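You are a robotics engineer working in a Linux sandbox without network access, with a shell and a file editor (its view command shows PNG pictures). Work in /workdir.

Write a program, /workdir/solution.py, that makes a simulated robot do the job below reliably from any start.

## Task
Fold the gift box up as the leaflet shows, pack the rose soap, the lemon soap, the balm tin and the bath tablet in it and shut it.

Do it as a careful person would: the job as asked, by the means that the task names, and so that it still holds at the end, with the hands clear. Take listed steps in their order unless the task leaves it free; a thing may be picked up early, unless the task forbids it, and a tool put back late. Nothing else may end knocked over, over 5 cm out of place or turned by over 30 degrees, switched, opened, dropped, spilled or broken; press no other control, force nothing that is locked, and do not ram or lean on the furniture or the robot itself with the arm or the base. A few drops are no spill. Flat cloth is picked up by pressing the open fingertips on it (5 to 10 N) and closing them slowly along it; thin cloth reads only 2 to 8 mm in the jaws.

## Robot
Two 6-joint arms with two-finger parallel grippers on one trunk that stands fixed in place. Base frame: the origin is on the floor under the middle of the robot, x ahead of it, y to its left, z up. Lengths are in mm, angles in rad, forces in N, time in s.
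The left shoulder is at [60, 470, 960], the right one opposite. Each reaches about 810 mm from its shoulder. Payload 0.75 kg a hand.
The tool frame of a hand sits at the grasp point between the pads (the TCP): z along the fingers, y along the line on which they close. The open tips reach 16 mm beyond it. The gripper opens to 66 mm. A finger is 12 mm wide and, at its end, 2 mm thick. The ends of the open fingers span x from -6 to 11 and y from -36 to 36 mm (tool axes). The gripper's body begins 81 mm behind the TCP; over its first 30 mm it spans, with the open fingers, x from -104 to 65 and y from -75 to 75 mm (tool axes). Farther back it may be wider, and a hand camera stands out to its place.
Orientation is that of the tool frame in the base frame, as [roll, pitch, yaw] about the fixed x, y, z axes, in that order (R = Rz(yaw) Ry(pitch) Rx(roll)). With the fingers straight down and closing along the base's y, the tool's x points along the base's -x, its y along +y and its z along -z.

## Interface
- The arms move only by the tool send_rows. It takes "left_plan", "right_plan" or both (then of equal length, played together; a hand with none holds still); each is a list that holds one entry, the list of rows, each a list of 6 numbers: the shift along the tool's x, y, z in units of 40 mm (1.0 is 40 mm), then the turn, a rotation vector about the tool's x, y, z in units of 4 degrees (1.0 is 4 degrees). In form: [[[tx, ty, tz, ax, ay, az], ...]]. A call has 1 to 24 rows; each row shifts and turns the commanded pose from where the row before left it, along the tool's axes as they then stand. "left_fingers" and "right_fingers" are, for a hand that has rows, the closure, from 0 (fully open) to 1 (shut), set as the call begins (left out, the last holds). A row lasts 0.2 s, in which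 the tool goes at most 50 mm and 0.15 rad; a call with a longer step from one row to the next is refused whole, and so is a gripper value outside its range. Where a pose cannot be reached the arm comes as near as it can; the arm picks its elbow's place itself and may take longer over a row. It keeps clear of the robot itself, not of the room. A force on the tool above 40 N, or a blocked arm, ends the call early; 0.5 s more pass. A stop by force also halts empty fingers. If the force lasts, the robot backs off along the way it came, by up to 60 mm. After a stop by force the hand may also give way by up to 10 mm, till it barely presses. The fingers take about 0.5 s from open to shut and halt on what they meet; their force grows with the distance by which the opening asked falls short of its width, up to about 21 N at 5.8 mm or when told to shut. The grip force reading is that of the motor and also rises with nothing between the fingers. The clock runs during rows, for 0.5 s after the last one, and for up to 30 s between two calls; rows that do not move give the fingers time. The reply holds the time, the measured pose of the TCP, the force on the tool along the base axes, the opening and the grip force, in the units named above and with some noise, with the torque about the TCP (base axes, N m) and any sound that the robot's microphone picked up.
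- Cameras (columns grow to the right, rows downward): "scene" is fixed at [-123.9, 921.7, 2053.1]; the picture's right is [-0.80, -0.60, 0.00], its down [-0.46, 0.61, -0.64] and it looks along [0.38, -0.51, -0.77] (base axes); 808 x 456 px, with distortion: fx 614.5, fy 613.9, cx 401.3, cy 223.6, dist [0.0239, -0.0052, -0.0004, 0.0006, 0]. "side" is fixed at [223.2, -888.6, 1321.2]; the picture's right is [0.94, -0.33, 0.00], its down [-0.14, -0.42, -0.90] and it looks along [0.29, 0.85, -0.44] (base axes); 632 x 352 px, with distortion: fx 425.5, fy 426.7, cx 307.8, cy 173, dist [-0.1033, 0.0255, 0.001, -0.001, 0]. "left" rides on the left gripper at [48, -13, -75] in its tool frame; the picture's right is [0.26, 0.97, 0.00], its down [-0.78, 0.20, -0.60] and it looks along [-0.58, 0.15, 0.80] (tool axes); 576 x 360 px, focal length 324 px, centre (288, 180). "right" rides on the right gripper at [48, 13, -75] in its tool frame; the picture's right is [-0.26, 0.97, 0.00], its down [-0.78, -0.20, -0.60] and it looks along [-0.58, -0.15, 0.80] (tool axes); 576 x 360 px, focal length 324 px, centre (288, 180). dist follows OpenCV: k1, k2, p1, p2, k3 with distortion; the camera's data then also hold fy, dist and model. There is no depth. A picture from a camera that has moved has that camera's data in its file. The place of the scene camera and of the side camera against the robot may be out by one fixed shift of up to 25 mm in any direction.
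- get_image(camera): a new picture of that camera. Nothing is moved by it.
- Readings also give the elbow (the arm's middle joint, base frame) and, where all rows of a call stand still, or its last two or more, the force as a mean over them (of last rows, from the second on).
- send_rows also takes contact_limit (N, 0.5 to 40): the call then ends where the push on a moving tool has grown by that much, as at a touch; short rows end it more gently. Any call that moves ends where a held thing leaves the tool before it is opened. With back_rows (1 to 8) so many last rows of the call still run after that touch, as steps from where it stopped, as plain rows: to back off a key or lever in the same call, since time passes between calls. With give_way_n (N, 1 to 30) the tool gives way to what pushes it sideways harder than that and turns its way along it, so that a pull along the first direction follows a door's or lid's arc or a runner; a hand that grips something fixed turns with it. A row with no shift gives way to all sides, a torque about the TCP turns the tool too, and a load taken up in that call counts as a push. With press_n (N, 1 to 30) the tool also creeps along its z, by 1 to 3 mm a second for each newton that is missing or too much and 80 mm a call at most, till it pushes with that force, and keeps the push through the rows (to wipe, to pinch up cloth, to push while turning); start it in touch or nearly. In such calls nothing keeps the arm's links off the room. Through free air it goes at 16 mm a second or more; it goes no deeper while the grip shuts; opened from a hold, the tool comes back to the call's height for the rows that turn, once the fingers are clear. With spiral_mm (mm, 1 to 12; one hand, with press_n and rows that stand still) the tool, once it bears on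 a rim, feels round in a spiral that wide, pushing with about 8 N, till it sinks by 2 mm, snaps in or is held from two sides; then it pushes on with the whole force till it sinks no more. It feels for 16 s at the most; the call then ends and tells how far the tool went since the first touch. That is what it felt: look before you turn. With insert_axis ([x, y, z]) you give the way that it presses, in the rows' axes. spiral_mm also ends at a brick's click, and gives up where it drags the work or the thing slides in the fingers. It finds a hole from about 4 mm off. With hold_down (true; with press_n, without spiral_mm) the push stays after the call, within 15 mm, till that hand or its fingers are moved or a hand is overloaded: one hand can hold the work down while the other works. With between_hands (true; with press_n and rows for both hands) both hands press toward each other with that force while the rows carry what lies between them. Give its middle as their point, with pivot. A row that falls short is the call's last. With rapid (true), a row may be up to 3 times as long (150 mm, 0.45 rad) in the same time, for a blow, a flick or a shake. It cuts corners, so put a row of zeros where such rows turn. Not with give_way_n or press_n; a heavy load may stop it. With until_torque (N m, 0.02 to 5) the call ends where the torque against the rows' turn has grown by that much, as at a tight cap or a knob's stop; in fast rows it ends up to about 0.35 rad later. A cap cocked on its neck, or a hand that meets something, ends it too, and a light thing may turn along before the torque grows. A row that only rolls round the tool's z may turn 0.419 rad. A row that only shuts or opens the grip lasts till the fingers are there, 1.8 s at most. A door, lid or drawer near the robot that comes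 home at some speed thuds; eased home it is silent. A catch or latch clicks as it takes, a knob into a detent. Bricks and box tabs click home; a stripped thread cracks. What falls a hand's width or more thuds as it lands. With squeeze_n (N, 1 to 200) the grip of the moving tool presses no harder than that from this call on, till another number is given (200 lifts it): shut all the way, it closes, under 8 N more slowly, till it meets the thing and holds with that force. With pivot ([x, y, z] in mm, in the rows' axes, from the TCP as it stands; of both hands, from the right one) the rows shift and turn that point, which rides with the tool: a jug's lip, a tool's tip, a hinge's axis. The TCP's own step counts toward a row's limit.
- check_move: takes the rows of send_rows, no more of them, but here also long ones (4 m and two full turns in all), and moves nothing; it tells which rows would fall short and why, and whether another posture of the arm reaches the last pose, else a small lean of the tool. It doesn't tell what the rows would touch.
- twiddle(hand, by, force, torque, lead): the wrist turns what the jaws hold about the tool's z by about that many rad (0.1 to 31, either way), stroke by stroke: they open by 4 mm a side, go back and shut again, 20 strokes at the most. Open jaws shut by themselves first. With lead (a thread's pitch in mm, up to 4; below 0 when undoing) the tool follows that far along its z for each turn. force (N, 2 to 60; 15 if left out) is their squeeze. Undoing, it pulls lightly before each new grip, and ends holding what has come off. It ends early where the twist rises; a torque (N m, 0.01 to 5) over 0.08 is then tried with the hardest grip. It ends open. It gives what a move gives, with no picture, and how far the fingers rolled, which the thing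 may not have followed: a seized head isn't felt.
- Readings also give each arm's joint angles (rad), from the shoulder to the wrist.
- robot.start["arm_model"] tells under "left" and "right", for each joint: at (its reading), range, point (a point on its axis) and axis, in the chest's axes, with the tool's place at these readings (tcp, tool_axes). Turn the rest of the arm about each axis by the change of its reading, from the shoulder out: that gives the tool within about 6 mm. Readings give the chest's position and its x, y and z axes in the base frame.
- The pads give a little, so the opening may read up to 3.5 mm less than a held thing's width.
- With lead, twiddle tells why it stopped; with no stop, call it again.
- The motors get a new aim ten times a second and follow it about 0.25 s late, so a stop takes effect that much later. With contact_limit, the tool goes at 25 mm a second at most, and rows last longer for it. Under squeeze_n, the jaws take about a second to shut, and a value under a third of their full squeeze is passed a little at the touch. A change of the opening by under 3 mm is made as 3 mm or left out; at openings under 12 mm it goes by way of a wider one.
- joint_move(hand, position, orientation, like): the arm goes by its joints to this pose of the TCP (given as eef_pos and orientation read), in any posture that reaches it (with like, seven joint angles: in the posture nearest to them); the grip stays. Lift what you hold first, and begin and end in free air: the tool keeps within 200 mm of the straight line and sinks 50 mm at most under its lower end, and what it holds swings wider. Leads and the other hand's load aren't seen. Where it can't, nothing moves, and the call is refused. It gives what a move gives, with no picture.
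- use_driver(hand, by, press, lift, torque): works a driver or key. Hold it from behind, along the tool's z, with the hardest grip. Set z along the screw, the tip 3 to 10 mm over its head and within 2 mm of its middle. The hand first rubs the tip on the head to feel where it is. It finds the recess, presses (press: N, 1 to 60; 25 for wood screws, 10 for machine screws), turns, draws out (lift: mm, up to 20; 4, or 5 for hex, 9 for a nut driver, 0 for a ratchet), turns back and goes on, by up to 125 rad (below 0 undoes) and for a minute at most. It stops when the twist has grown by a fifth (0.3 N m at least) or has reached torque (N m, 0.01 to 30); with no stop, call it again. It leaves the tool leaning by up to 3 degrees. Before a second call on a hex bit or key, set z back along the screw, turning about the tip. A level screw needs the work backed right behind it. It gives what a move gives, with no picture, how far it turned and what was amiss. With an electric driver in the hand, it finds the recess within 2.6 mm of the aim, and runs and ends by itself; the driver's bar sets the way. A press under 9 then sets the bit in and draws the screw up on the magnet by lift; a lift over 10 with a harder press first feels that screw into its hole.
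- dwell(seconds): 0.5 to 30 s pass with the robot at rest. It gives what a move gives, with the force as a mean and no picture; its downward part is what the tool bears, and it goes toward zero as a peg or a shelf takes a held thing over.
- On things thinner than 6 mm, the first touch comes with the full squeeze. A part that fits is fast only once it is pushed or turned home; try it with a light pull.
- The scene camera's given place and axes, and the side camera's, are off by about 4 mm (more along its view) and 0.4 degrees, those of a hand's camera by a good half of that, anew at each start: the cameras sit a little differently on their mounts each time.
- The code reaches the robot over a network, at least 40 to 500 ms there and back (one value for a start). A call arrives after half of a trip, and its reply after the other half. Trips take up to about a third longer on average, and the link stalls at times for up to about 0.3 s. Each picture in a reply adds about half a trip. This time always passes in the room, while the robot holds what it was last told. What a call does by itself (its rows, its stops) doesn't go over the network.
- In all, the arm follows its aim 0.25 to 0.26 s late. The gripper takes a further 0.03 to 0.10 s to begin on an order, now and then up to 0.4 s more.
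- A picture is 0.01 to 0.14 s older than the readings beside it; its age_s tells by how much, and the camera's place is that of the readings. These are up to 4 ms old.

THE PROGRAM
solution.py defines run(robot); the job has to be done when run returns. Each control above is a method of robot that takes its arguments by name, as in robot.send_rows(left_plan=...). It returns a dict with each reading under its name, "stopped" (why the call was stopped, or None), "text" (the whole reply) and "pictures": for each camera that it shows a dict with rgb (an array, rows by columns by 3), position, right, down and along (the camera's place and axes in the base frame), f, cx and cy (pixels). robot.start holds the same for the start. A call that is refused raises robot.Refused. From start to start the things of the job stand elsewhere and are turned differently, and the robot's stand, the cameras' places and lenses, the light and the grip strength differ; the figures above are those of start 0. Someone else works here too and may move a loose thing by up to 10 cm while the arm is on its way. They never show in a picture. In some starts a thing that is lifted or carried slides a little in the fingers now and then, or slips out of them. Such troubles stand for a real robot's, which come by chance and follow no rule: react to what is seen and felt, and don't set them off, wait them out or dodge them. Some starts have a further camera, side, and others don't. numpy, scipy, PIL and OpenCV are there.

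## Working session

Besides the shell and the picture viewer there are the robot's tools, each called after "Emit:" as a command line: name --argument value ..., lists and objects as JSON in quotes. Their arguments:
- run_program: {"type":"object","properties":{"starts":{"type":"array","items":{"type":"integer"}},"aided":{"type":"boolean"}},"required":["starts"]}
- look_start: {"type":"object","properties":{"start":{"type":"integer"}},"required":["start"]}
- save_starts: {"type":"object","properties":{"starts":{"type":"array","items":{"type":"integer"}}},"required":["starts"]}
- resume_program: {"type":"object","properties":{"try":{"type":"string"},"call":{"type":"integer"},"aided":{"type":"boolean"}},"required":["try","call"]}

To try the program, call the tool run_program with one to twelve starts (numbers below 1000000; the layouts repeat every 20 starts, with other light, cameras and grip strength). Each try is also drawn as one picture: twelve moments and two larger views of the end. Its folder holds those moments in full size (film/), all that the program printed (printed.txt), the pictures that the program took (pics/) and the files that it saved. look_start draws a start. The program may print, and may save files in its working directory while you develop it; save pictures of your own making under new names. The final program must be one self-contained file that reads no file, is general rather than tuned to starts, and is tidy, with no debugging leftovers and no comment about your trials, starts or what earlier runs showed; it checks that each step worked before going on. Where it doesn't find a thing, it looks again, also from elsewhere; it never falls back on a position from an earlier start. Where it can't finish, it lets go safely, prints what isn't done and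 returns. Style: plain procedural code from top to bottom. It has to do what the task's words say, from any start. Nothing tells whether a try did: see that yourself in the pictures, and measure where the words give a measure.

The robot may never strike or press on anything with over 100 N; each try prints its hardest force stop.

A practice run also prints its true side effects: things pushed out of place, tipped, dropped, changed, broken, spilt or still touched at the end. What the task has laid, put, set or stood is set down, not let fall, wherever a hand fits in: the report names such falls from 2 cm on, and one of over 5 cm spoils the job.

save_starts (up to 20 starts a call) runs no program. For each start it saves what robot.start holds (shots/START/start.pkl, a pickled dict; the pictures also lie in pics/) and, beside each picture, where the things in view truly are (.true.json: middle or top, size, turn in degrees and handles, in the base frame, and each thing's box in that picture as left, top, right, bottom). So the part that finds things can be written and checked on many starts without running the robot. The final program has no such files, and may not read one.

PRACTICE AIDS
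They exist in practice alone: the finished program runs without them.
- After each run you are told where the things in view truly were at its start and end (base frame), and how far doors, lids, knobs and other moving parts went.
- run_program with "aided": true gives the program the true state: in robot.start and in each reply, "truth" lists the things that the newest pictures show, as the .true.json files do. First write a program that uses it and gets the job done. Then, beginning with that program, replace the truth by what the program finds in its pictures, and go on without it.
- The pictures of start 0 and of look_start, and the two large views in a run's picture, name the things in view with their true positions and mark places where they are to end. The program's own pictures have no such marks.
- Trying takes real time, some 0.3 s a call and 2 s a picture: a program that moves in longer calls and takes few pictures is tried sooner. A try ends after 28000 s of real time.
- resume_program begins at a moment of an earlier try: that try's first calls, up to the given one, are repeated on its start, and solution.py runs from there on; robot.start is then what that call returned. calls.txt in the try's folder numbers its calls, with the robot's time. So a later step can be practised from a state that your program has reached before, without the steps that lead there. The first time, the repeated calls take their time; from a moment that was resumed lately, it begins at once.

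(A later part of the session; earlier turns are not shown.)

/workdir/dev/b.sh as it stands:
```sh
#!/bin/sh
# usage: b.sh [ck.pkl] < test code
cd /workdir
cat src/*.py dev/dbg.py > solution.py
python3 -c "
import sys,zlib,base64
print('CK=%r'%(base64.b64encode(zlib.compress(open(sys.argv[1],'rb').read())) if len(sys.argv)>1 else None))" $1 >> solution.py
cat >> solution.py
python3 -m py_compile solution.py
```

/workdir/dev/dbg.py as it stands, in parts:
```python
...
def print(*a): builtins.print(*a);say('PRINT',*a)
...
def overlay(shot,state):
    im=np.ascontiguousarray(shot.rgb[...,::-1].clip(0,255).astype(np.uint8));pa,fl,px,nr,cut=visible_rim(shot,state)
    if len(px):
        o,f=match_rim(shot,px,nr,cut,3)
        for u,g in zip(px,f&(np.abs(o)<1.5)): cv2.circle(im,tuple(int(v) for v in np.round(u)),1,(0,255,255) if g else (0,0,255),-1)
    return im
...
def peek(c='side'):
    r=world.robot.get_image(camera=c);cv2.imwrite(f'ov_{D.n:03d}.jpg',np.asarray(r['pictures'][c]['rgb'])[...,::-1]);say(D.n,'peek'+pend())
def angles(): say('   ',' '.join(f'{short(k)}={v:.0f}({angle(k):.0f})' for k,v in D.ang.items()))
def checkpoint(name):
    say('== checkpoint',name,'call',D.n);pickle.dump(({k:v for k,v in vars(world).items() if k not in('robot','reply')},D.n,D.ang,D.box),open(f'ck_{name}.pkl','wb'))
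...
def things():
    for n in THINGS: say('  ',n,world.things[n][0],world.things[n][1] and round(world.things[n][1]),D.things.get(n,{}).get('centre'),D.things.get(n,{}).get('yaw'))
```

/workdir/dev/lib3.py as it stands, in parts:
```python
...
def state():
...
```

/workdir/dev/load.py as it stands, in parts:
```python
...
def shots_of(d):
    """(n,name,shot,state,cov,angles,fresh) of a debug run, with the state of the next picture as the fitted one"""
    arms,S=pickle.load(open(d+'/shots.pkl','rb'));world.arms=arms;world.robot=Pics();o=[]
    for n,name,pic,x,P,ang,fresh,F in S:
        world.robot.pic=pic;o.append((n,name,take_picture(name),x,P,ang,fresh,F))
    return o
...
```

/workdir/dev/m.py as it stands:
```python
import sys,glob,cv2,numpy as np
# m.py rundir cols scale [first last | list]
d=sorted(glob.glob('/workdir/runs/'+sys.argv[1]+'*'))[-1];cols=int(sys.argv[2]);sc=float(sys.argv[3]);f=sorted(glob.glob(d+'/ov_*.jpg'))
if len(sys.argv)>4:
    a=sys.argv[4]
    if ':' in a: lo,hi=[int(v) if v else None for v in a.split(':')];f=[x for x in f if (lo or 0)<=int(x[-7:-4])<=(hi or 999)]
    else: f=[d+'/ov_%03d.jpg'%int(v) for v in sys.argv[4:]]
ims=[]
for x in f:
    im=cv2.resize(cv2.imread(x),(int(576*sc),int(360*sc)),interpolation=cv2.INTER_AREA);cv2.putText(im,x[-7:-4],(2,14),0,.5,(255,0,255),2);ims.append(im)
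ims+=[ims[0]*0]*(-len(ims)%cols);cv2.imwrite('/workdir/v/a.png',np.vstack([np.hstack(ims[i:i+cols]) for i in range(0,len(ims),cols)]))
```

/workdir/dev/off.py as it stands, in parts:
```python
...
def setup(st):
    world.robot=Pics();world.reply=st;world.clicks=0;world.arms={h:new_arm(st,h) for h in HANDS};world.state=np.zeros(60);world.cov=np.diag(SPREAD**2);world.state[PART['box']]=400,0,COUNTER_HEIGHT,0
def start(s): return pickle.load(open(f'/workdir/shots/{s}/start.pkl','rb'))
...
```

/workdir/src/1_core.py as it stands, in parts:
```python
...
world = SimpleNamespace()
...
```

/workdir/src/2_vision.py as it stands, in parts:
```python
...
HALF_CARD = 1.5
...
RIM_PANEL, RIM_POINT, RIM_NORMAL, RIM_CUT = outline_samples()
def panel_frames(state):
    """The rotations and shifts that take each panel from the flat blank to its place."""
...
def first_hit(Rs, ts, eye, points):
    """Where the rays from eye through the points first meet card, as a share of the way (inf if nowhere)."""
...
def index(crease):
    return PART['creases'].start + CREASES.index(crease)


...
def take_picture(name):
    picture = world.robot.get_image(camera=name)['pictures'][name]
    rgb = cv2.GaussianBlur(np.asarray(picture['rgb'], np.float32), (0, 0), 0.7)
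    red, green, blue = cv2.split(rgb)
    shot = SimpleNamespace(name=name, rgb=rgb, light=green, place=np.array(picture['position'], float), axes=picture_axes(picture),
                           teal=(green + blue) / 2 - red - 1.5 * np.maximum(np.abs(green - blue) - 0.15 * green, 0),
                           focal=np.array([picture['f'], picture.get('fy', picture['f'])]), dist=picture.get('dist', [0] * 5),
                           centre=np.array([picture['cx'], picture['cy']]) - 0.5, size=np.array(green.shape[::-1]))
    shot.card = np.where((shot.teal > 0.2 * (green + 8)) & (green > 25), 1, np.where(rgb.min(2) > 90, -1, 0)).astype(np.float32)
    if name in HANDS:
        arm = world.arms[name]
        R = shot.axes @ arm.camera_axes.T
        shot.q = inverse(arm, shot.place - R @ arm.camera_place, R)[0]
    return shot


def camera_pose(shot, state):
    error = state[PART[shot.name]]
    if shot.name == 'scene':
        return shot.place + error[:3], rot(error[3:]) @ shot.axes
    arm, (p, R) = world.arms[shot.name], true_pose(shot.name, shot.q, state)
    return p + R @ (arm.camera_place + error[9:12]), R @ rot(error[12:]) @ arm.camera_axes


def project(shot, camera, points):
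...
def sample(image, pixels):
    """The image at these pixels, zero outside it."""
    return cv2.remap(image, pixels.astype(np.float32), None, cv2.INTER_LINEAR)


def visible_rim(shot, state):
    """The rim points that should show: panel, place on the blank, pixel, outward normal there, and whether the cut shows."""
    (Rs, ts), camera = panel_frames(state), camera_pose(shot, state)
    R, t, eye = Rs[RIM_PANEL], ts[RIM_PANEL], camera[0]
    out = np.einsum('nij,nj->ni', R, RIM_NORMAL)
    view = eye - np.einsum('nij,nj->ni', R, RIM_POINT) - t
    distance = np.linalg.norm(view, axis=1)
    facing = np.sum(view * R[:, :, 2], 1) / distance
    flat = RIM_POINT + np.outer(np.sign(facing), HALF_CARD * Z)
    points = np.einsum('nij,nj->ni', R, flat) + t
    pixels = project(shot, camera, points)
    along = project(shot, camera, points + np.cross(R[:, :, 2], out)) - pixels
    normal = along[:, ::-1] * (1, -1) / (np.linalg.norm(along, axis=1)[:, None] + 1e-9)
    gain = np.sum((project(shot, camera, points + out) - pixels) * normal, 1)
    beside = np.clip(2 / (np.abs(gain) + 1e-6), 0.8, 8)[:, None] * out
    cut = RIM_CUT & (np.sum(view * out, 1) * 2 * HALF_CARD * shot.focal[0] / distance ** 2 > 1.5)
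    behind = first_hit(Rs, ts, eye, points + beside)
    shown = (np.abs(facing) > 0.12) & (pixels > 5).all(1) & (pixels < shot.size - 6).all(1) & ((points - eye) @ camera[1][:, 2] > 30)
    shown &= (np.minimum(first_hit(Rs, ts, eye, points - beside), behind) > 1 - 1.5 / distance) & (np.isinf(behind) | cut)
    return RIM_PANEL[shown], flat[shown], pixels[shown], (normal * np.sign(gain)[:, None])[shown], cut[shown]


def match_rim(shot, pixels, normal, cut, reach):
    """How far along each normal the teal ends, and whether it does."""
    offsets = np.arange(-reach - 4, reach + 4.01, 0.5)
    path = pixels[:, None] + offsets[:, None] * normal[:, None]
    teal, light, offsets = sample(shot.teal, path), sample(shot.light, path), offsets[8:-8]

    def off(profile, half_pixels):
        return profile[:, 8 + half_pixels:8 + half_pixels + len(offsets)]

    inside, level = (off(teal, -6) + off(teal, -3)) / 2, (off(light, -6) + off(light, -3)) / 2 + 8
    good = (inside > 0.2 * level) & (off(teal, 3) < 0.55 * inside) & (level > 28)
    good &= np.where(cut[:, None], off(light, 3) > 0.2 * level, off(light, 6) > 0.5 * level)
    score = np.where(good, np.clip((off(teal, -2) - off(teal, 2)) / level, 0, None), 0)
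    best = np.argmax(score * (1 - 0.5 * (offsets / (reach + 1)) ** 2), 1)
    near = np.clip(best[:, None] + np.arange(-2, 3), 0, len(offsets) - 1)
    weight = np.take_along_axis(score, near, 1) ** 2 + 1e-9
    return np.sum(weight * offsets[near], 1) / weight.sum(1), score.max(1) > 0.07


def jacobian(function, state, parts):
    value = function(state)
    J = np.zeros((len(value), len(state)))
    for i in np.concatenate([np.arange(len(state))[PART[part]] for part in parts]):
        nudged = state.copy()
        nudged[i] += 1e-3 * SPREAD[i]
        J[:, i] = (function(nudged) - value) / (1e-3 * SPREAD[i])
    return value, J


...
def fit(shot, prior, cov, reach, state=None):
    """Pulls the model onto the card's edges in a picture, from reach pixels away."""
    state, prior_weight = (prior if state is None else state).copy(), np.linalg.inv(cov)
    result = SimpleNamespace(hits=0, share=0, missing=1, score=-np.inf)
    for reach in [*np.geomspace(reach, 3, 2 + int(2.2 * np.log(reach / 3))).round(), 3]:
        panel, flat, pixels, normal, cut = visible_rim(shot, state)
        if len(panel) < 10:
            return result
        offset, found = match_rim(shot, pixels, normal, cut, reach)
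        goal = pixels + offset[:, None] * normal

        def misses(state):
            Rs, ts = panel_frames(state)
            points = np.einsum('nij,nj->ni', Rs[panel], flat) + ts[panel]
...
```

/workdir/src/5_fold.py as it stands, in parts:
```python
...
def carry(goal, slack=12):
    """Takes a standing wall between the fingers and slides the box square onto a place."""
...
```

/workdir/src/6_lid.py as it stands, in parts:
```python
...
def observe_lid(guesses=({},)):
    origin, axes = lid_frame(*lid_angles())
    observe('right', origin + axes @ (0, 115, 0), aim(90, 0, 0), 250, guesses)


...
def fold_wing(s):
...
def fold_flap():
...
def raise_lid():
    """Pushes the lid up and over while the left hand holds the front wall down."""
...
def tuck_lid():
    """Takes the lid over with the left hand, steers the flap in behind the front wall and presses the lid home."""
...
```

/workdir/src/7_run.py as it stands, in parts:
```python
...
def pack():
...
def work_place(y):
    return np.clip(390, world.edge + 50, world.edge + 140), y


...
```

Emit:
resume_program --try "082_start5" --call 232 --aided true

```text
start 5: the program ran to its end; ended at 704 s after 84 calls; force stops 0; side effects: guest box is still touched; picture: runs/084_start5/film.png
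truly, at the start (base frame, mm): gift box middle [410.0, -100.0, 839.0], turned 180.0 degrees; rose soap middle [441.0, 216.0, 847.0], turned -105.0 degrees; gift box inside top [410.0, -102.0, 841.0], turned 180.0 degrees; lemon soap middle [341.0, 139.0, 847.0], turned -80.0 degrees; balm tin middle [426.0, 142.0, 847.0], turned -7.0 degrees; bath tablet middle [355.0, 224.0, 847.0], turned -4.0 degrees; gift box right front ear middle [312.0, 5.0, 839.0], turned to -0.0 degrees (shut 90.0, open 0.0); gift box right side middle [312.0, -100.0, 839.0], turned to 0.0 degrees (shut 90.0, open 0.0); gift box front wall middle [410.0, 3.0, 839.0], turned to -0.0 degrees (shut 90.0, open 0.0); gift box wall top middle [410.0, 28.0, 839.0], turned to 0.0 degrees (shut 90.0, open 0.0); gift box inner wall middle [410.0, 52.0, 839.0], turned to 0.0 degrees (shut 90.0, open 0.0); gift box right back ear middle [312.0, -203.0, 839.0], turned to 0.0 degrees (shut 90.0, open 0.0); UV steriliser start button middle [543.0, 300.0, 868.0], slid to -0.0 (shut 0.0, open 2.0); gift box back wall middle [410.0, -204.0, 839.0], turned to -0.0 degrees (shut 90.0, open 0.0); gift box left front ear middle [508.0, 5.0, 839.0], turned to -0.0 degrees (shut 90.0, open 0.0); gift box left side middle [508.0, -100.0, 839.0], turned to 0.0 degrees (shut 90.0, open 0.0)
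truly, at the end (base frame, mm): gift box middle [393.0, -41.0, 839.0], turned -164.0 degrees; rose soap middle [428.0, 296.0, 847.0], turned -90.0 degrees; gift box inside top [393.0, -42.0, 841.0], turned -164.0 degrees; lemon soap middle [299.0, 291.0, 847.0], turned -89.0 degrees; balm tin middle [363.0, 294.0, 847.0], turned -6.0 degrees; bath tablet middle [494.0, 298.0, 847.0], turned -4.0 degrees; gift box inner wall middle [372.0, 31.0, 862.0], turned to 96.1 degrees (shut 90.0, open 0.0); gift box left side middle [467.0, -19.0, 861.0], turned to 88.7 degrees (shut 90.0, open 0.0); gift box front wall middle [370.0, 38.0, 861.0], turned to 89.3 degrees (shut 90.0, open 0.0); gift box wall top middle [371.0, 35.0, 883.0], turned to 82.8 degrees (shut 90.0, open 0.0); gift box right side middle [319.0, -62.0, 861.0], turned to 88.7 degrees (shut 90.0, open 0.0); gift box lid flap middle [468.0, -300.0, 937.0], turned to 1.6 degrees (shut 90.0, open 0.0); gift box right front ear middle [323.0, 21.0, 862.0], turned to 89.5 degrees (shut 90.0, open 0.0); gift box left back ear middle [466.0, -102.0, 861.0], turned to 86.7 degrees (shut 90.0, open 0.0); gift box right back ear middle [365.0, -132.0, 861.0], turned to 87.0 degrees (shut 90.0, open 0.0); gift box back wall middle [422.0, -139.0, 845.0], turned to 15.4 degrees (shut 90.0, open 0.0)
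truly, parts that move: gift box right front ear turns from 90 (shut) to 0 (open) degrees: -0 at the start, -0 to 89.5 on the way, 89.5 at the end; gift box right side turns from 90 (shut) to 0 (open) degrees: 0 at the start, 0 to 88.7 on the way, 88.7 at the end; gift box front wall turns from 90 (shut) to 0 (open) degrees: -0 at the start, -0 to 89.4 on the way, 89.3 at the end; gift box wall top turns from 90 (shut) to 0 (open) degrees: 0 at the start, 0 to 82.8 on the way, 82.8 at the end; gift box inner wall turns from 90 (shut) to 0 (open) degrees: 0 at the start, 0 to 96.2 on the way, 96.1 at the end; gift box right back ear turns from 90 (shut) to 0 (open) degrees: 0 at the start, 0 to 87.1 on the way, 87 at the end; UV steriliser start button slides from 0 (shut) to 2 (open) mm: -0 at the start, -0 to -0 on the way, -0 at the end; gift box back wall turns from 90 (shut) to 0 (open) degrees: -0 at the start, -0 to 71 on the way, 15.4 at the end
```

```bash
cd /workdir && cut -c1-150 runs/084_start5/out.txt | grep -v '\] o[0-9]*$' | head -130
```

```text
233 r[-117 -390 232] e[2 1 -2] o66 box(392,-37 y-1 t0) fbe=87 nbe=87 far=89 near=89 top=83 inner=96 front=89 nfe=90
237 LOOK right n5 hits269 0.86 m0.01 s[248, 246, -79] [388.9 -40.7 837.9  -0.8] inner=100/96 nbe=92/87
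242 r[0 -299 64] e[1 -2 -2] o31 box(391,-35 y-1 t0) flap=2
247 LOOK right n5 hits304 0.90 m0.01 s[266, 263, 263] [387.6 -39.2 837.9  -0.8] inner=100/96
250 r[0 -218 134] e[2 2 -1] o2 lid=42
252 r[0 -217 151] e[2 4 -4] o2 flap=-3 back=71 lid=24 flap=2 lid=16
253 grip r 66->65.5
255 r[-20 -258 237] e[2 2 -2] o66 back=28
256 LOOK right n5 hits292 0.88 m0.01 s[247, 69, -227] [387.1 -39.2 837.9  -0.8] inner=100/96
== checkpoint back call 256
    near=88(90) nbe=87(88) nfe=91(87) far=88(90) fbe=87(87) ffe=91(87) inner=97(100) top=83(82) front=89(90) flap=2(1) lid=16(17) back=28(29)
258 LOOK right n5 hits282 0.85 m0.02 s[229, 208, 201] [387.1 -39.3 838.   -0.8] inner=100/96
261 grip r 0->1.8 back=25
263 r[-85 -188 116] e[0 -1 -3] o2 nw=92 flap=-12 lid=19 nw=55 flap=-7
264 grip r 24->23.8 nw=51
265 r[-85 -248 177] e[2 0 -1] o24 back=27
267 LOOK right n5 hits284 0.86 m0.01 s[232, 232, 207] [386.1 -39.5 838.1  -0.7] inner=100/96 flap=-1/-7
269 r[-104 -198 104] e[2 0 -1] o66 lid=16
270 r[-64 -191 113] e[0 1 0] o66 flap=-4 nw=112 lid=25
271 grip r 0->34.8 box(391,-36 y4 t0) nw=126 flap=10 lid=30
272 r[-47 -203 100] e[5 -1 -1] o13 nw=149 flap=2 lid=20
273 grip r 0->4.0 nw=172
274 grip r 30->30.0 nw=125
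275 r[-47 -270 161] e[2 0 -1] o30 back=23
277 LOOK right n5 hits313 0.86 m0.01 s[258, 207, 195] [386.6 -40.6 838.2   3.8] inner=101/96 top=88/83
279 r[-89 -194 110] e[1 0 -2] o66 nw=91
280 r[-64 -196 107] e[2 -1 0] o66 nw=123
281 grip r 0->40.0 box(391,-37 y7 t0) nw=148 flap=11 lid=25
282 r[-47 -207 94] e[4 -1 0] o13 nw=154 flap=2 lid=19
283 grip r 0->4.6 nw=172
284 grip r 30->29.5 nw=126
285 r[-47 -277 152] e[1 0 -2] o30 back=21
287 LOOK right n5 hits302 0.87 m0.01 s[248, 204, 201] [387.  -42.  838.4   6.9] inner=101/96 top=89/83
289 r[-89 -200 104] e[2 1 -1] o66 nw=96 lid=18
290 r[-64 -201 101] e[2 -1 -1] o66 nw=123
291 grip r 0->39.4 box(392,-39 y10 t0) nw=148 flap=12 lid=23
292 r[-47 -212 87] e[5 -1 0] o11 nw=158 flap=2 lid=17
293 grip r 0->7.2 nw=166
294 grip r 30->30.1 nw=130
295 r[-47 -285 142] e[2 1 -1] o30 back=19
297 LOOK right n5 hits306 0.85 m0.02 s[256, 217, 212] [387.6 -43.5 838.5  10. ] inner=101/96 near=92/89 top=91/83
299 r[-89 -204 98] e[2 1 -1] o66 nw=96
300 r[-64 -206 96] e[2 -1 -1] o66 nw=122
301 grip r 0->39.0 box(392,-40 y13 t0) nw=148 flap=12 lid=23
302 r[-47 -216 81] e[5 -1 0] o10 nw=160 flap=2 lid=18
303 grip r 0->5.2 nw=171
304 grip r 30->30.3 nw=130
307 LOOK right n5 hits300 0.84 m0.02 s[251, 211, 210] [388.1 -44.8 838.6  13.3] inner=100/96 near=92/89 top=92/83
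309 r[-89 -207 95] e[2 0 -1] o66 nw=99 lid=16
310 r[-64 -208 93] e[1 0 0] o66 nw=123
311 grip r 0->39.4 box(393,-41 y16 t0) nw=148 flap=12 lid=24
312 r[-47 -218 78] e[3 -1 -1] o8 nw=165 flap=2 lid=18
313 grip r 0->4.2 nw=172
314 grip r 30->30.1 nw=131
315 r[-47 -294 127] e[2 1 -2] o30 back=15
Traceback (most recent call last):
  File "solution.py", line 1470, in run
    test(robot)
    ~~~~^^^^^^^
  File "solution.py", line 1478, in test
    fold_wing(-1);checkpoint('wing1');fold_wing(1);checkpoint('wings');fold_flap();checkpoint('flap');angles()
    ~~~~~~~~~^^^^
  File "solution.py", line 1294, in fold_wing
    raise Failed(f'the {WINGS[s]} would not stay in')
<run_path>.Failed: the near wing would not stay in

316 peek
```

```bash
cd /workdir && python3 dev/m.py 084 2 1 267 277 && cat > /tmp/t3.py <<'E'
import sys;sys.path.insert(0,'/workdir/dev');from load import *
setup(start(5))
S=shots_of('/workdir/runs/084_start5')
for n,name,shot,x,P,ang,fresh,F in S:
    if n<267: continue
    o=[]
    for g in (30,52,75,92):
        pr=x.copy();pr[index('near wing')]=g;r=fit(shot,pr,P,16);o.append((g,round(r.state[index('near wing')]),int(r.panel_hits['near wing']),round(r.score)))
    print(n,o,'near wing' in fresh)
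E
python3 /tmp/t3.py
```

```text
267 [(30, 31, 0, 207), (52, 54, 17, 232), (75, 58, 18, 232), (92, 90, 8, 200)] False
277 [(30, 30, 0, 193), (52, 52, 0, 195), (75, 75, 0, 207), (92, 92, 0, 258)] False
287 [(30, 30, 0, 198), (52, 52, 0, 201), (75, 75, 0, 204), (92, 92, 0, 248)] False
297 [(30, 30, 0, 212), (52, 52, 0, 212), (75, 75, 0, 217), (92, 92, 0, 256)] False
307 [(30, 30, 0, 207), (52, 52, 0, 210), (75, 75, 0, 211), (92, 92, 0, 251)] False
```

View /workdir/v/a.png

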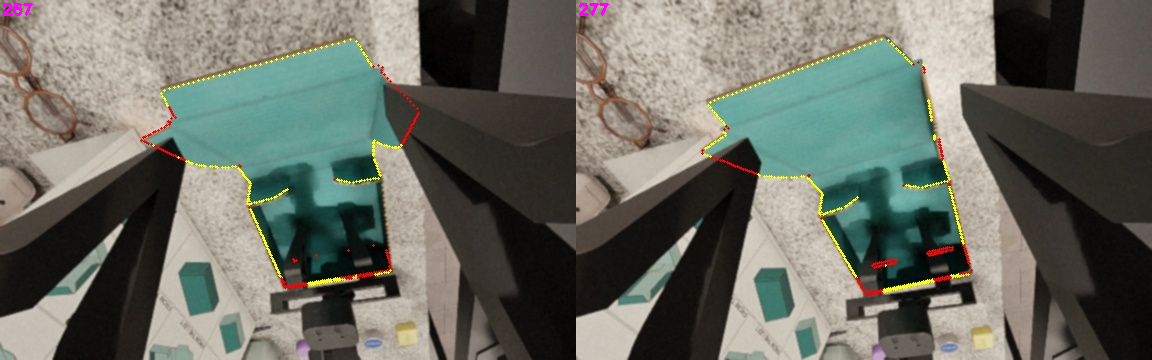

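```bash
cd /workdir && python3 - <<'E'
s=open('src/2_vision.py').read()
a=s.index('def visible_rim');b=s.index('def jacobian')
s=s[:a]+'''def visible_rim(shot, state):
    """The rim points that should show: panel, place on the blank, pixel, outward normal there, and kind.

    The kind is 0 for a plain outline, 1 where the cut shows beside the face, and 2 where only the cut shows.
    """
    (Rs, ts), camera = panel_frames(state), camera_pose(shot, state)
    R, t, eye = Rs[RIM_PANEL], ts[RIM_PANEL], camera[0]
    out = np.einsum('nij,nj->ni', R, RIM_NORMAL)
    view = eye - np.einsum('nij,nj->ni', R, RIM_POINT) - t
    distance = np.linalg.norm(view, axis=1)
    facing = np.sum(view * R[:, :, 2], 1) / distance
    edge_on = np.abs(facing) < 0.14
    flat = RIM_POINT + np.outer(np.sign(facing) * ~edge_on, HALF_CARD * Z)
    points = np.einsum('nij,nj->ni', R, flat) + t
    pixels = project(shot, camera, points)
    along = project(shot, camera, points + np.cross(R[:, :, 2], out)) - pixels
    normal = along[:, ::-1] * (1, -1) / (np.linalg.norm(along, axis=1)[:, None] + 1e-9)
    gain = np.sum((project(shot, camera, points + out) - pixels) * normal, 1)
    beside = np.clip(2 / (np.abs(gain) + 1e-6), 0.8, 8)[:, None] * out
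    cut = RIM_CUT & (np.sum(view * out, 1) * 2 * HALF_CARD * shot.focal[0] / distance ** 2 > 1.5)
    behind, clear = first_hit(Rs, ts, eye, points + beside), 1 - 1.5 / distance
    shown = (pixels > 5).all(1) & (pixels < shot.size - 6).all(1) & ((points - eye) @ camera[1][:, 2] > 30) & (behind > clear)
    shown &= np.where(edge_on, cut, (first_hit(Rs, ts, eye, points - beside) > clear) & (np.isinf(behind) | cut))
    return RIM_PANEL[shown], flat[shown], pixels[shown], (normal * np.sign(gain)[:, None])[shown], (cut * (1 + edge_on))[shown]


def match_rim(shot, pixels, normal, kind, reach):
    """How far along each normal the teal ends or the cut's tan band lies, and whether it does."""
    offsets = np.arange(-reach - 5, reach + 5.01, 0.5)
    path = pixels[:, None] + offsets[:, None] * normal[:, None]
    teal, light, tan, offsets = sample(shot.teal, path), sample(shot.light, path), sample(shot.tan, path), offsets[10:-10]

    def off(profile, half_pixels):
        return profile[:, 10 + half_pixels:10 + half_pixels + len(offsets)]

    inside, level = (off(teal, -6) + off(teal, -3)) / 2, (off(light, -6) + off(light, -3)) / 2 + 8
    good = (inside > 0.2 * level) & (off(teal, 3) < 0.55 * inside) & (level > 28)
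    good &= np.where(kind[:, None] > 0, off(light, 3) > 0.2 * level, off(light, 6) > 0.5 * level)
    band = np.minimum(off(tan, -1), off(tan, 1)) - np.maximum(np.maximum(off(tan, -10), off(tan, 10)), 0)
    score = np.where(kind[:, None] == 2, band * (off(light, 0) > 35), good * (off(teal, -2) - off(teal, 2)) / level).clip(0)
    best = np.argmax(score * (1 - 0.5 * (offsets / (reach + 1)) ** 2), 1)
    near = np.clip(best[:, None] + np.arange(-2, 3), 0, len(offsets) - 1)
    weight = np.take_along_axis(score, near, 1) ** 2 + 1e-9
    return np.sum(weight * offsets[near], 1) / weight.sum(1), score.max(1) > 0.07


'''+s[b:]
s=s.replace("""        panel, flat, pixels, normal, cut = visible_rim(shot, state)""","""        panel, flat, pixels, normal, kind = visible_rim(shot, state)""").replace("match_rim(shot, pixels, normal, cut, reach)","match_rim(shot, pixels, normal, kind, reach)")
s=s.replace("    shot.card = np.where(","    shot.tan = (red - blue) / (green + 20)\n    shot.card = np.where(")
open('src/2_vision.py','w').write(s)
E
python3 /tmp/t3.py
cat > /tmp/t4.py <<'E'
import sys;sys.path.insert(0,'/workdir/dev');from load import *
setup(start(5))
for run,nn,cr,gs in (('081',(361,372,382),'near wing',(30,52,75,92)),('081',(372,382,394),'far wing',(30,52,75,92)),('081',(384,394),'flap',(0,30,55)),('080',(137,139),'near back ear',(30,60,85)),('080',(114,120),'far',(0,22,50,85)),('082',(211,231),'inner',(5,60,99))):
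  for n,name,shot,x,P,ang,fresh,F in shots_of('/workdir/runs/%s_start5'%run):
    if n not in nn: continue
    o=[]
    for g in gs:
        pr=x.copy();pr[index(cr)]=g;r=fit(shot,pr,P,16);o.append((g,round(r.state[index(cr)]),int(r.panel_hits[cr]),round(r.score)))
    print(n,cr,ang.get(cr),o)
E
python3 /tmp/t4.py
```

```text
267 [(30, 31, 0, 233), (52, 54, 17, 261), (75, 59, 15, 260), (92, 90, 8, 236)] False
277 [(30, 30, 0, 227), (52, 52, 0, 226), (75, 75, 0, 241), (92, 94, 10, 309)] False
287 [(30, 30, 0, 226), (52, 52, 0, 227), (75, 75, 0, 231), (92, 97, 20, 316)] False
297 [(30, 30, 0, 233), (52, 52, 0, 239), (75, 75, 0, 236), (92, 97, 26, 310)] False
307 [(30, 30, 0, 229), (52, 52, 0, 231), (75, 75, 0, 234), (92, 101, 27, 292)] False
361 near wing 51.1 [(30, 52, 33, 192), (52, 52, 32, 192), (75, 75, 6, 146), (92, 91, 6, 146)]
372 near wing 51.1 [(30, 30, 0, 120), (52, 52, 0, 120), (75, 75, 0, 120), (92, 92, 0, 120)]
382 near wing 51.1 [(30, 30, 0, 102), (52, 52, 0, 102), (75, 75, 0, 102), (92, 92, 0, 102)]
372 far wing 51.3 [(30, 45, 53, 75), (52, 53, 53, 119), (75, 56, 53, 119), (92, 73, 22, -5)]
382 far wing 124.6 [(30, 30, 1, 16), (52, 54, 2, 21), (75, 72, 4, 31), (92, 93, 39, 102)]
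394 far wing 124.6 [(30, 30, 4, 13), (52, 52, 9, 16), (75, 78, 41, 60), (92, 92, 42, 79)]
384 flap 2.1 [(0, 1, 49, 45), (30, 31, 0, -73), (55, 56, 0, -151)]
394 flap 51.1 [(0, 0, 0, -134), (30, 30, 0, -87), (55, 53, 41, 78)]
137 near back ear 87.1 [(30, 32, 9, 219), (60, 72, 13, 229), (85, 87, 28, 251)]
139 near back ear 87.1 [(30, 30, 0, 142), (60, 60, 21, 167), (85, 85, 14, 171)]
114 far 18.8 [(0, 15, 51, 86), (22, 19, 51, 88), (50, 22, 51, 89), (85, 93, 3, -331)]
120 far 83.2 [(0, 1, 0, -177), (22, 21, 0, -197), (50, 68, 2, -90), (85, 83, 51, 86)]
211 inner 1.4 [(5, 5, 53, 108), (60, 60, 47, 58), (99, 99, 40, 49)]
231 inner 97.2 [(5, 7, 11, 76), (60, 60, 2, 84), (99, 100, 0, 85)]
```

```bash
cd /workdir && sed -i 's/for u,g in zip(px,f&(np.abs(o)<1.5)): cv2.circle(im,tuple(int(v) for v in np.round(u)),1/for u,g in zip(px,f\&(np.abs(o)<1.5)): cv2.circle(im,tuple(int(v) for v in np.round(u)),1/' dev/dbg.py && sh dev/b.sh runs/084_start5/ck_back.pkl <<'E'
def test(robot):
    D.say=0
    fold_wing(-1);checkpoint('wing1');fold_wing(1);checkpoint('wings');fold_flap();checkpoint('flap');angles();D.say=1
    carry((max(work_place(0)[0],world.edge+90),40));checkpoint('C');pack();things();checkpoint('packed')
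    observe_lid();raise_lid();peek();checkpoint('raised');tuck_lid();peek();angles()
E
```

```text
(no output)
```

Emit:
resume_program --try "084_start5" --call 256 --aided true

```text
start 5: the program ran to its end; ended at 805 s after 108 calls; force stops 0; side effects: none; picture: runs/085_start5/film.png
truly, at the start (base frame, mm): gift box middle [410.0, -100.0, 839.0], turned 180.0 degrees; rose soap middle [441.0, 216.0, 847.0], turned -105.0 degrees; gift box inside top [410.0, -102.0, 841.0], turned 180.0 degrees; lemon soap middle [341.0, 139.0, 847.0], turned -80.0 degrees; balm tin middle [426.0, 142.0, 847.0], turned -7.0 degrees; bath tablet middle [355.0, 224.0, 847.0], turned -4.0 degrees; gift box right front ear middle [312.0, 5.0, 839.0], turned to -0.0 degrees (shut 90.0, open 0.0); gift box right side middle [312.0, -100.0, 839.0], turned to 0.0 degrees (shut 90.0, open 0.0); gift box front wall middle [410.0, 3.0, 839.0], turned to -0.0 degrees (shut 90.0, open 0.0); gift box wall top middle [410.0, 28.0, 839.0], turned to 0.0 degrees (shut 90.0, open 0.0); gift box inner wall middle [410.0, 52.0, 839.0], turned to 0.0 degrees (shut 90.0, open 0.0); gift box right back ear middle [312.0, -203.0, 839.0], turned to 0.0 degrees (shut 90.0, open 0.0); UV steriliser start button middle [543.0, 300.0, 868.0], slid to -0.0 (shut 0.0, open 2.0); gift box back wall middle [410.0, -204.0, 839.0], turned to -0.0 degrees (shut 90.0, open 0.0); gift box left front ear middle [508.0, 5.0, 839.0], turned to -0.0 degrees (shut 90.0, open 0.0); gift box left side middle [508.0, -100.0, 839.0], turned to 0.0 degrees (shut 90.0, open 0.0)
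truly, at the end (base frame, mm): gift box middle [393.0, 45.0, 839.0], turned -180.0 degrees; rose soap middle [423.0, 14.0, 850.0], turned -89.0 degrees; gift box inside top [393.0, 43.0, 841.0], turned -180.0 degrees; lemon soap middle [361.0, 11.0, 850.0], turned -90.0 degrees; balm tin middle [362.0, 72.0, 850.0], turned -6.0 degrees; bath tablet middle [424.0, 73.0, 850.0], turned -5.0 degrees; gift box lid flap middle [394.0, -206.0, 954.0], turned to 50.6 degrees (shut 90.0, open 0.0); gift box right lid wing middle [322.0, -135.0, 909.0], turned to 91.3 degrees (shut 90.0, open 0.0); wax pot's bail middle [575.0, -430.0, 899.0], turned to -0.0 degrees (shut 0.0, open 180.0); gift box lid middle [394.0, -142.0, 894.0], turned to 18.7 degrees (shut 90.0, open 0.0); gift box left lid wing middle [465.0, -134.0, 909.0], turned to 90.9 degrees (shut 90.0, open 0.0); wax pot middle [610.0, -430.0, 871.0], turned -90.0 degrees; nail drawer middle [450.0, -408.0, 703.0], slid to 0.0 (shut 0.0, open 360.0); electric nail buffer power button middle [605.0, -590.0, 860.0], slid to -0.0 (shut 0.0, open 2.0); spectacles middle [630.0, -300.0, 848.0], turned -90.0 degrees; electric nail buffer middle [630.0, -590.0, 848.0], turned 0.0 degrees
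truly, parts that move: gift box right front ear turns from 90 (shut) to 0 (open) degrees: -0 at the start, -0 to 89.5 on the way, 89.5 at the end; gift box right side turns from 90 (shut) to 0 (open) degrees: 0 at the start, 0 to 88.7 on the way, 88.7 at the end; gift box front wall turns from 90 (shut) to 0 (open) degrees: -0 at the start, -0 to 89.5 on the way, 89.3 at the end; gift box wall top turns from 90 (shut) to 0 (open) degrees: 0 at the start, 0 to 84.3 on the way, 83.5 at the end; gift box inner wall turns from 90 (shut) to 0 (open) degrees: 0 at the start, 0 to 96.6 on the way, 95.5 at the end; gift box right back ear turns from 90 (shut) to 0 (open) degrees: 0 at the start, 0 to 87.8 on the way, 87 at the end; UV steriliser start button slides from 0 (shut) to 2 (open) mm: -0 at the start, -0 to -0 on the way, -0 at the end; gift box back wall turns from 90 (shut) to 0 (open) degrees: -0 at the start, -0 to 71 on the way, 15.5 at the end
```

```bash
cd /workdir && cut -c1-160 runs/085_start5/out.txt | head -130
```

```text
258 LOOK right n5 hits308 0.90 m0.02 s[258, 237, 229] [387.  -39.4 838.   -0.8] inner=100/96 box(391,-35 y-1 t0) far=89 inner=96 near=89 front=89 top=83 fbe=87 
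267 LOOK right n5 hits312 0.85 m0.01 s[258, 239, 232] [386.4 -39.7 838.1  -0.7] inner=100/96 flap=-1/-7 back=24 nw=92 flap=-14 lid=20 nw=55 flap=-7 nw=51 back=2
277 LOOK right n5 hits367 0.87 m0.02 s[305, 244, 230] [387.  -40.5 838.2   4.2] inner=101/96 top=88/83 lid=16 box(390,-35 y1 t0) flap=-4 nw=112 lid=25 box(391,-
== checkpoint wing1 call 277
279 LOOK right n5 hits301 0.93 m0.01 s[251, 197, 189] [387.1 -40.5 838.3   4.2] inner=101/96 top=89/83
288 LOOK right n5 hits294 0.87 m0.01 s[242, 241, 237] [386.5 -40.9 838.4   4.3] inner=101/96 top=91/83 flap=-0/-10 fw=92 flap=-17 fw=55 flap=-10 fw=52
298 LOOK right n5 hits335 0.91 m0.01 s[286, 217, 191] [385.2 -41.4 838.3   0.1] inner=100/96 top=92/83 lid=16 flap=-6 fw=120 lid=18 box(388,-37 y0 t0) fw=127 fl
== checkpoint wings call 298
300 LOOK right n3 hits312 0.92 m0.01 s[263, 121, 77] [385.1 -41.2 838.4   0.1] inner=100/96 top=94/83
311 LOOK right n3 hits332 0.92 m0.05 s[258, 161, 48] [385.2 -40.1 838.2   0.1] inner=100/96 top=96/83 back=19/15 flap=42 flap=83 flap=53 lid=22 flap=51 back=15
== checkpoint flap call 311
    near=88(89) nbe=87(87) nfe=91(87) far=88(90) fbe=87(86) ffe=91(87) inner=97(100) top=83(96) front=89(88) flap=51(51) lid=22(17) back=15(19) nw=122(93) fw=12
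312 l[4 -6 76] e[0 1 2] o50
315 l[0 78 22] e[2 2 1] o44
316 grip l 0->8.5 box(388,-38 y0 t5)
317 l[0 78 22] e[1 2 0] o8 box(392,42 y0 t6)
318 grip l 44->44.5 box(392,41 y0 t0) inner=96
320 l[-44 39 107] e[0 -1 0] o66 nw=91
321 LOOK left n1 hits111 0.56 m0.01 s[-67] [389.6  39.2 838.3   0.6] top=96/84 inner=100/96 back=19/16
== checkpoint C call 321
324 l[-89 251 3] e[1 2 0] o56
325 grip l 0->35.4
327 grip l 51->51.3
331 l[40 252 3] e[0 1 0] o56
332 grip l 0->35.4
333 l[30 -33 7] e[0 2 1] o35 fw=91
334 grip l 51->51.4 lid=19
338 l[-25 251 3] e[1 1 0] o61
339 grip l 0->39.6
341 grip l 56->55.5 box(390,43 y1 t0)
345 l[105 251 3] e[0 1 0] o61
346 grip l 0->40.6
348 grip l 57->56.7 box(393,45 y0 t0)
351 LOOK left n2 hits167 0.63 m0.13 s[-155, -157] [389.7  43.2 838.2   0.3] top=96/84 inner=100/96
Traceback (most recent call last):
  File "solution.py", line 1476, in run
    test(robot)
    ~~~~^^^^^^^
  File "solution.py", line 1485, in test
    carry((max(work_place(0)[0],world.edge+90),40));checkpoint('C');pack();things();checkpoint('packed')
                                                                    ~~~~^^
  File "solution.py", line 1397, in pack
    find_things(THINGS, box_frame()[1][1])
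    ~~~~~~~~~~~^^^^^^^^^^^^^^^^^^^^^^^^^^^
  File "solution.py", line 795, in find_things
    raise Failed(f'the {missing[0]} was not found')
<run_path>.Failed: the rose soap was not found

364 peek
```

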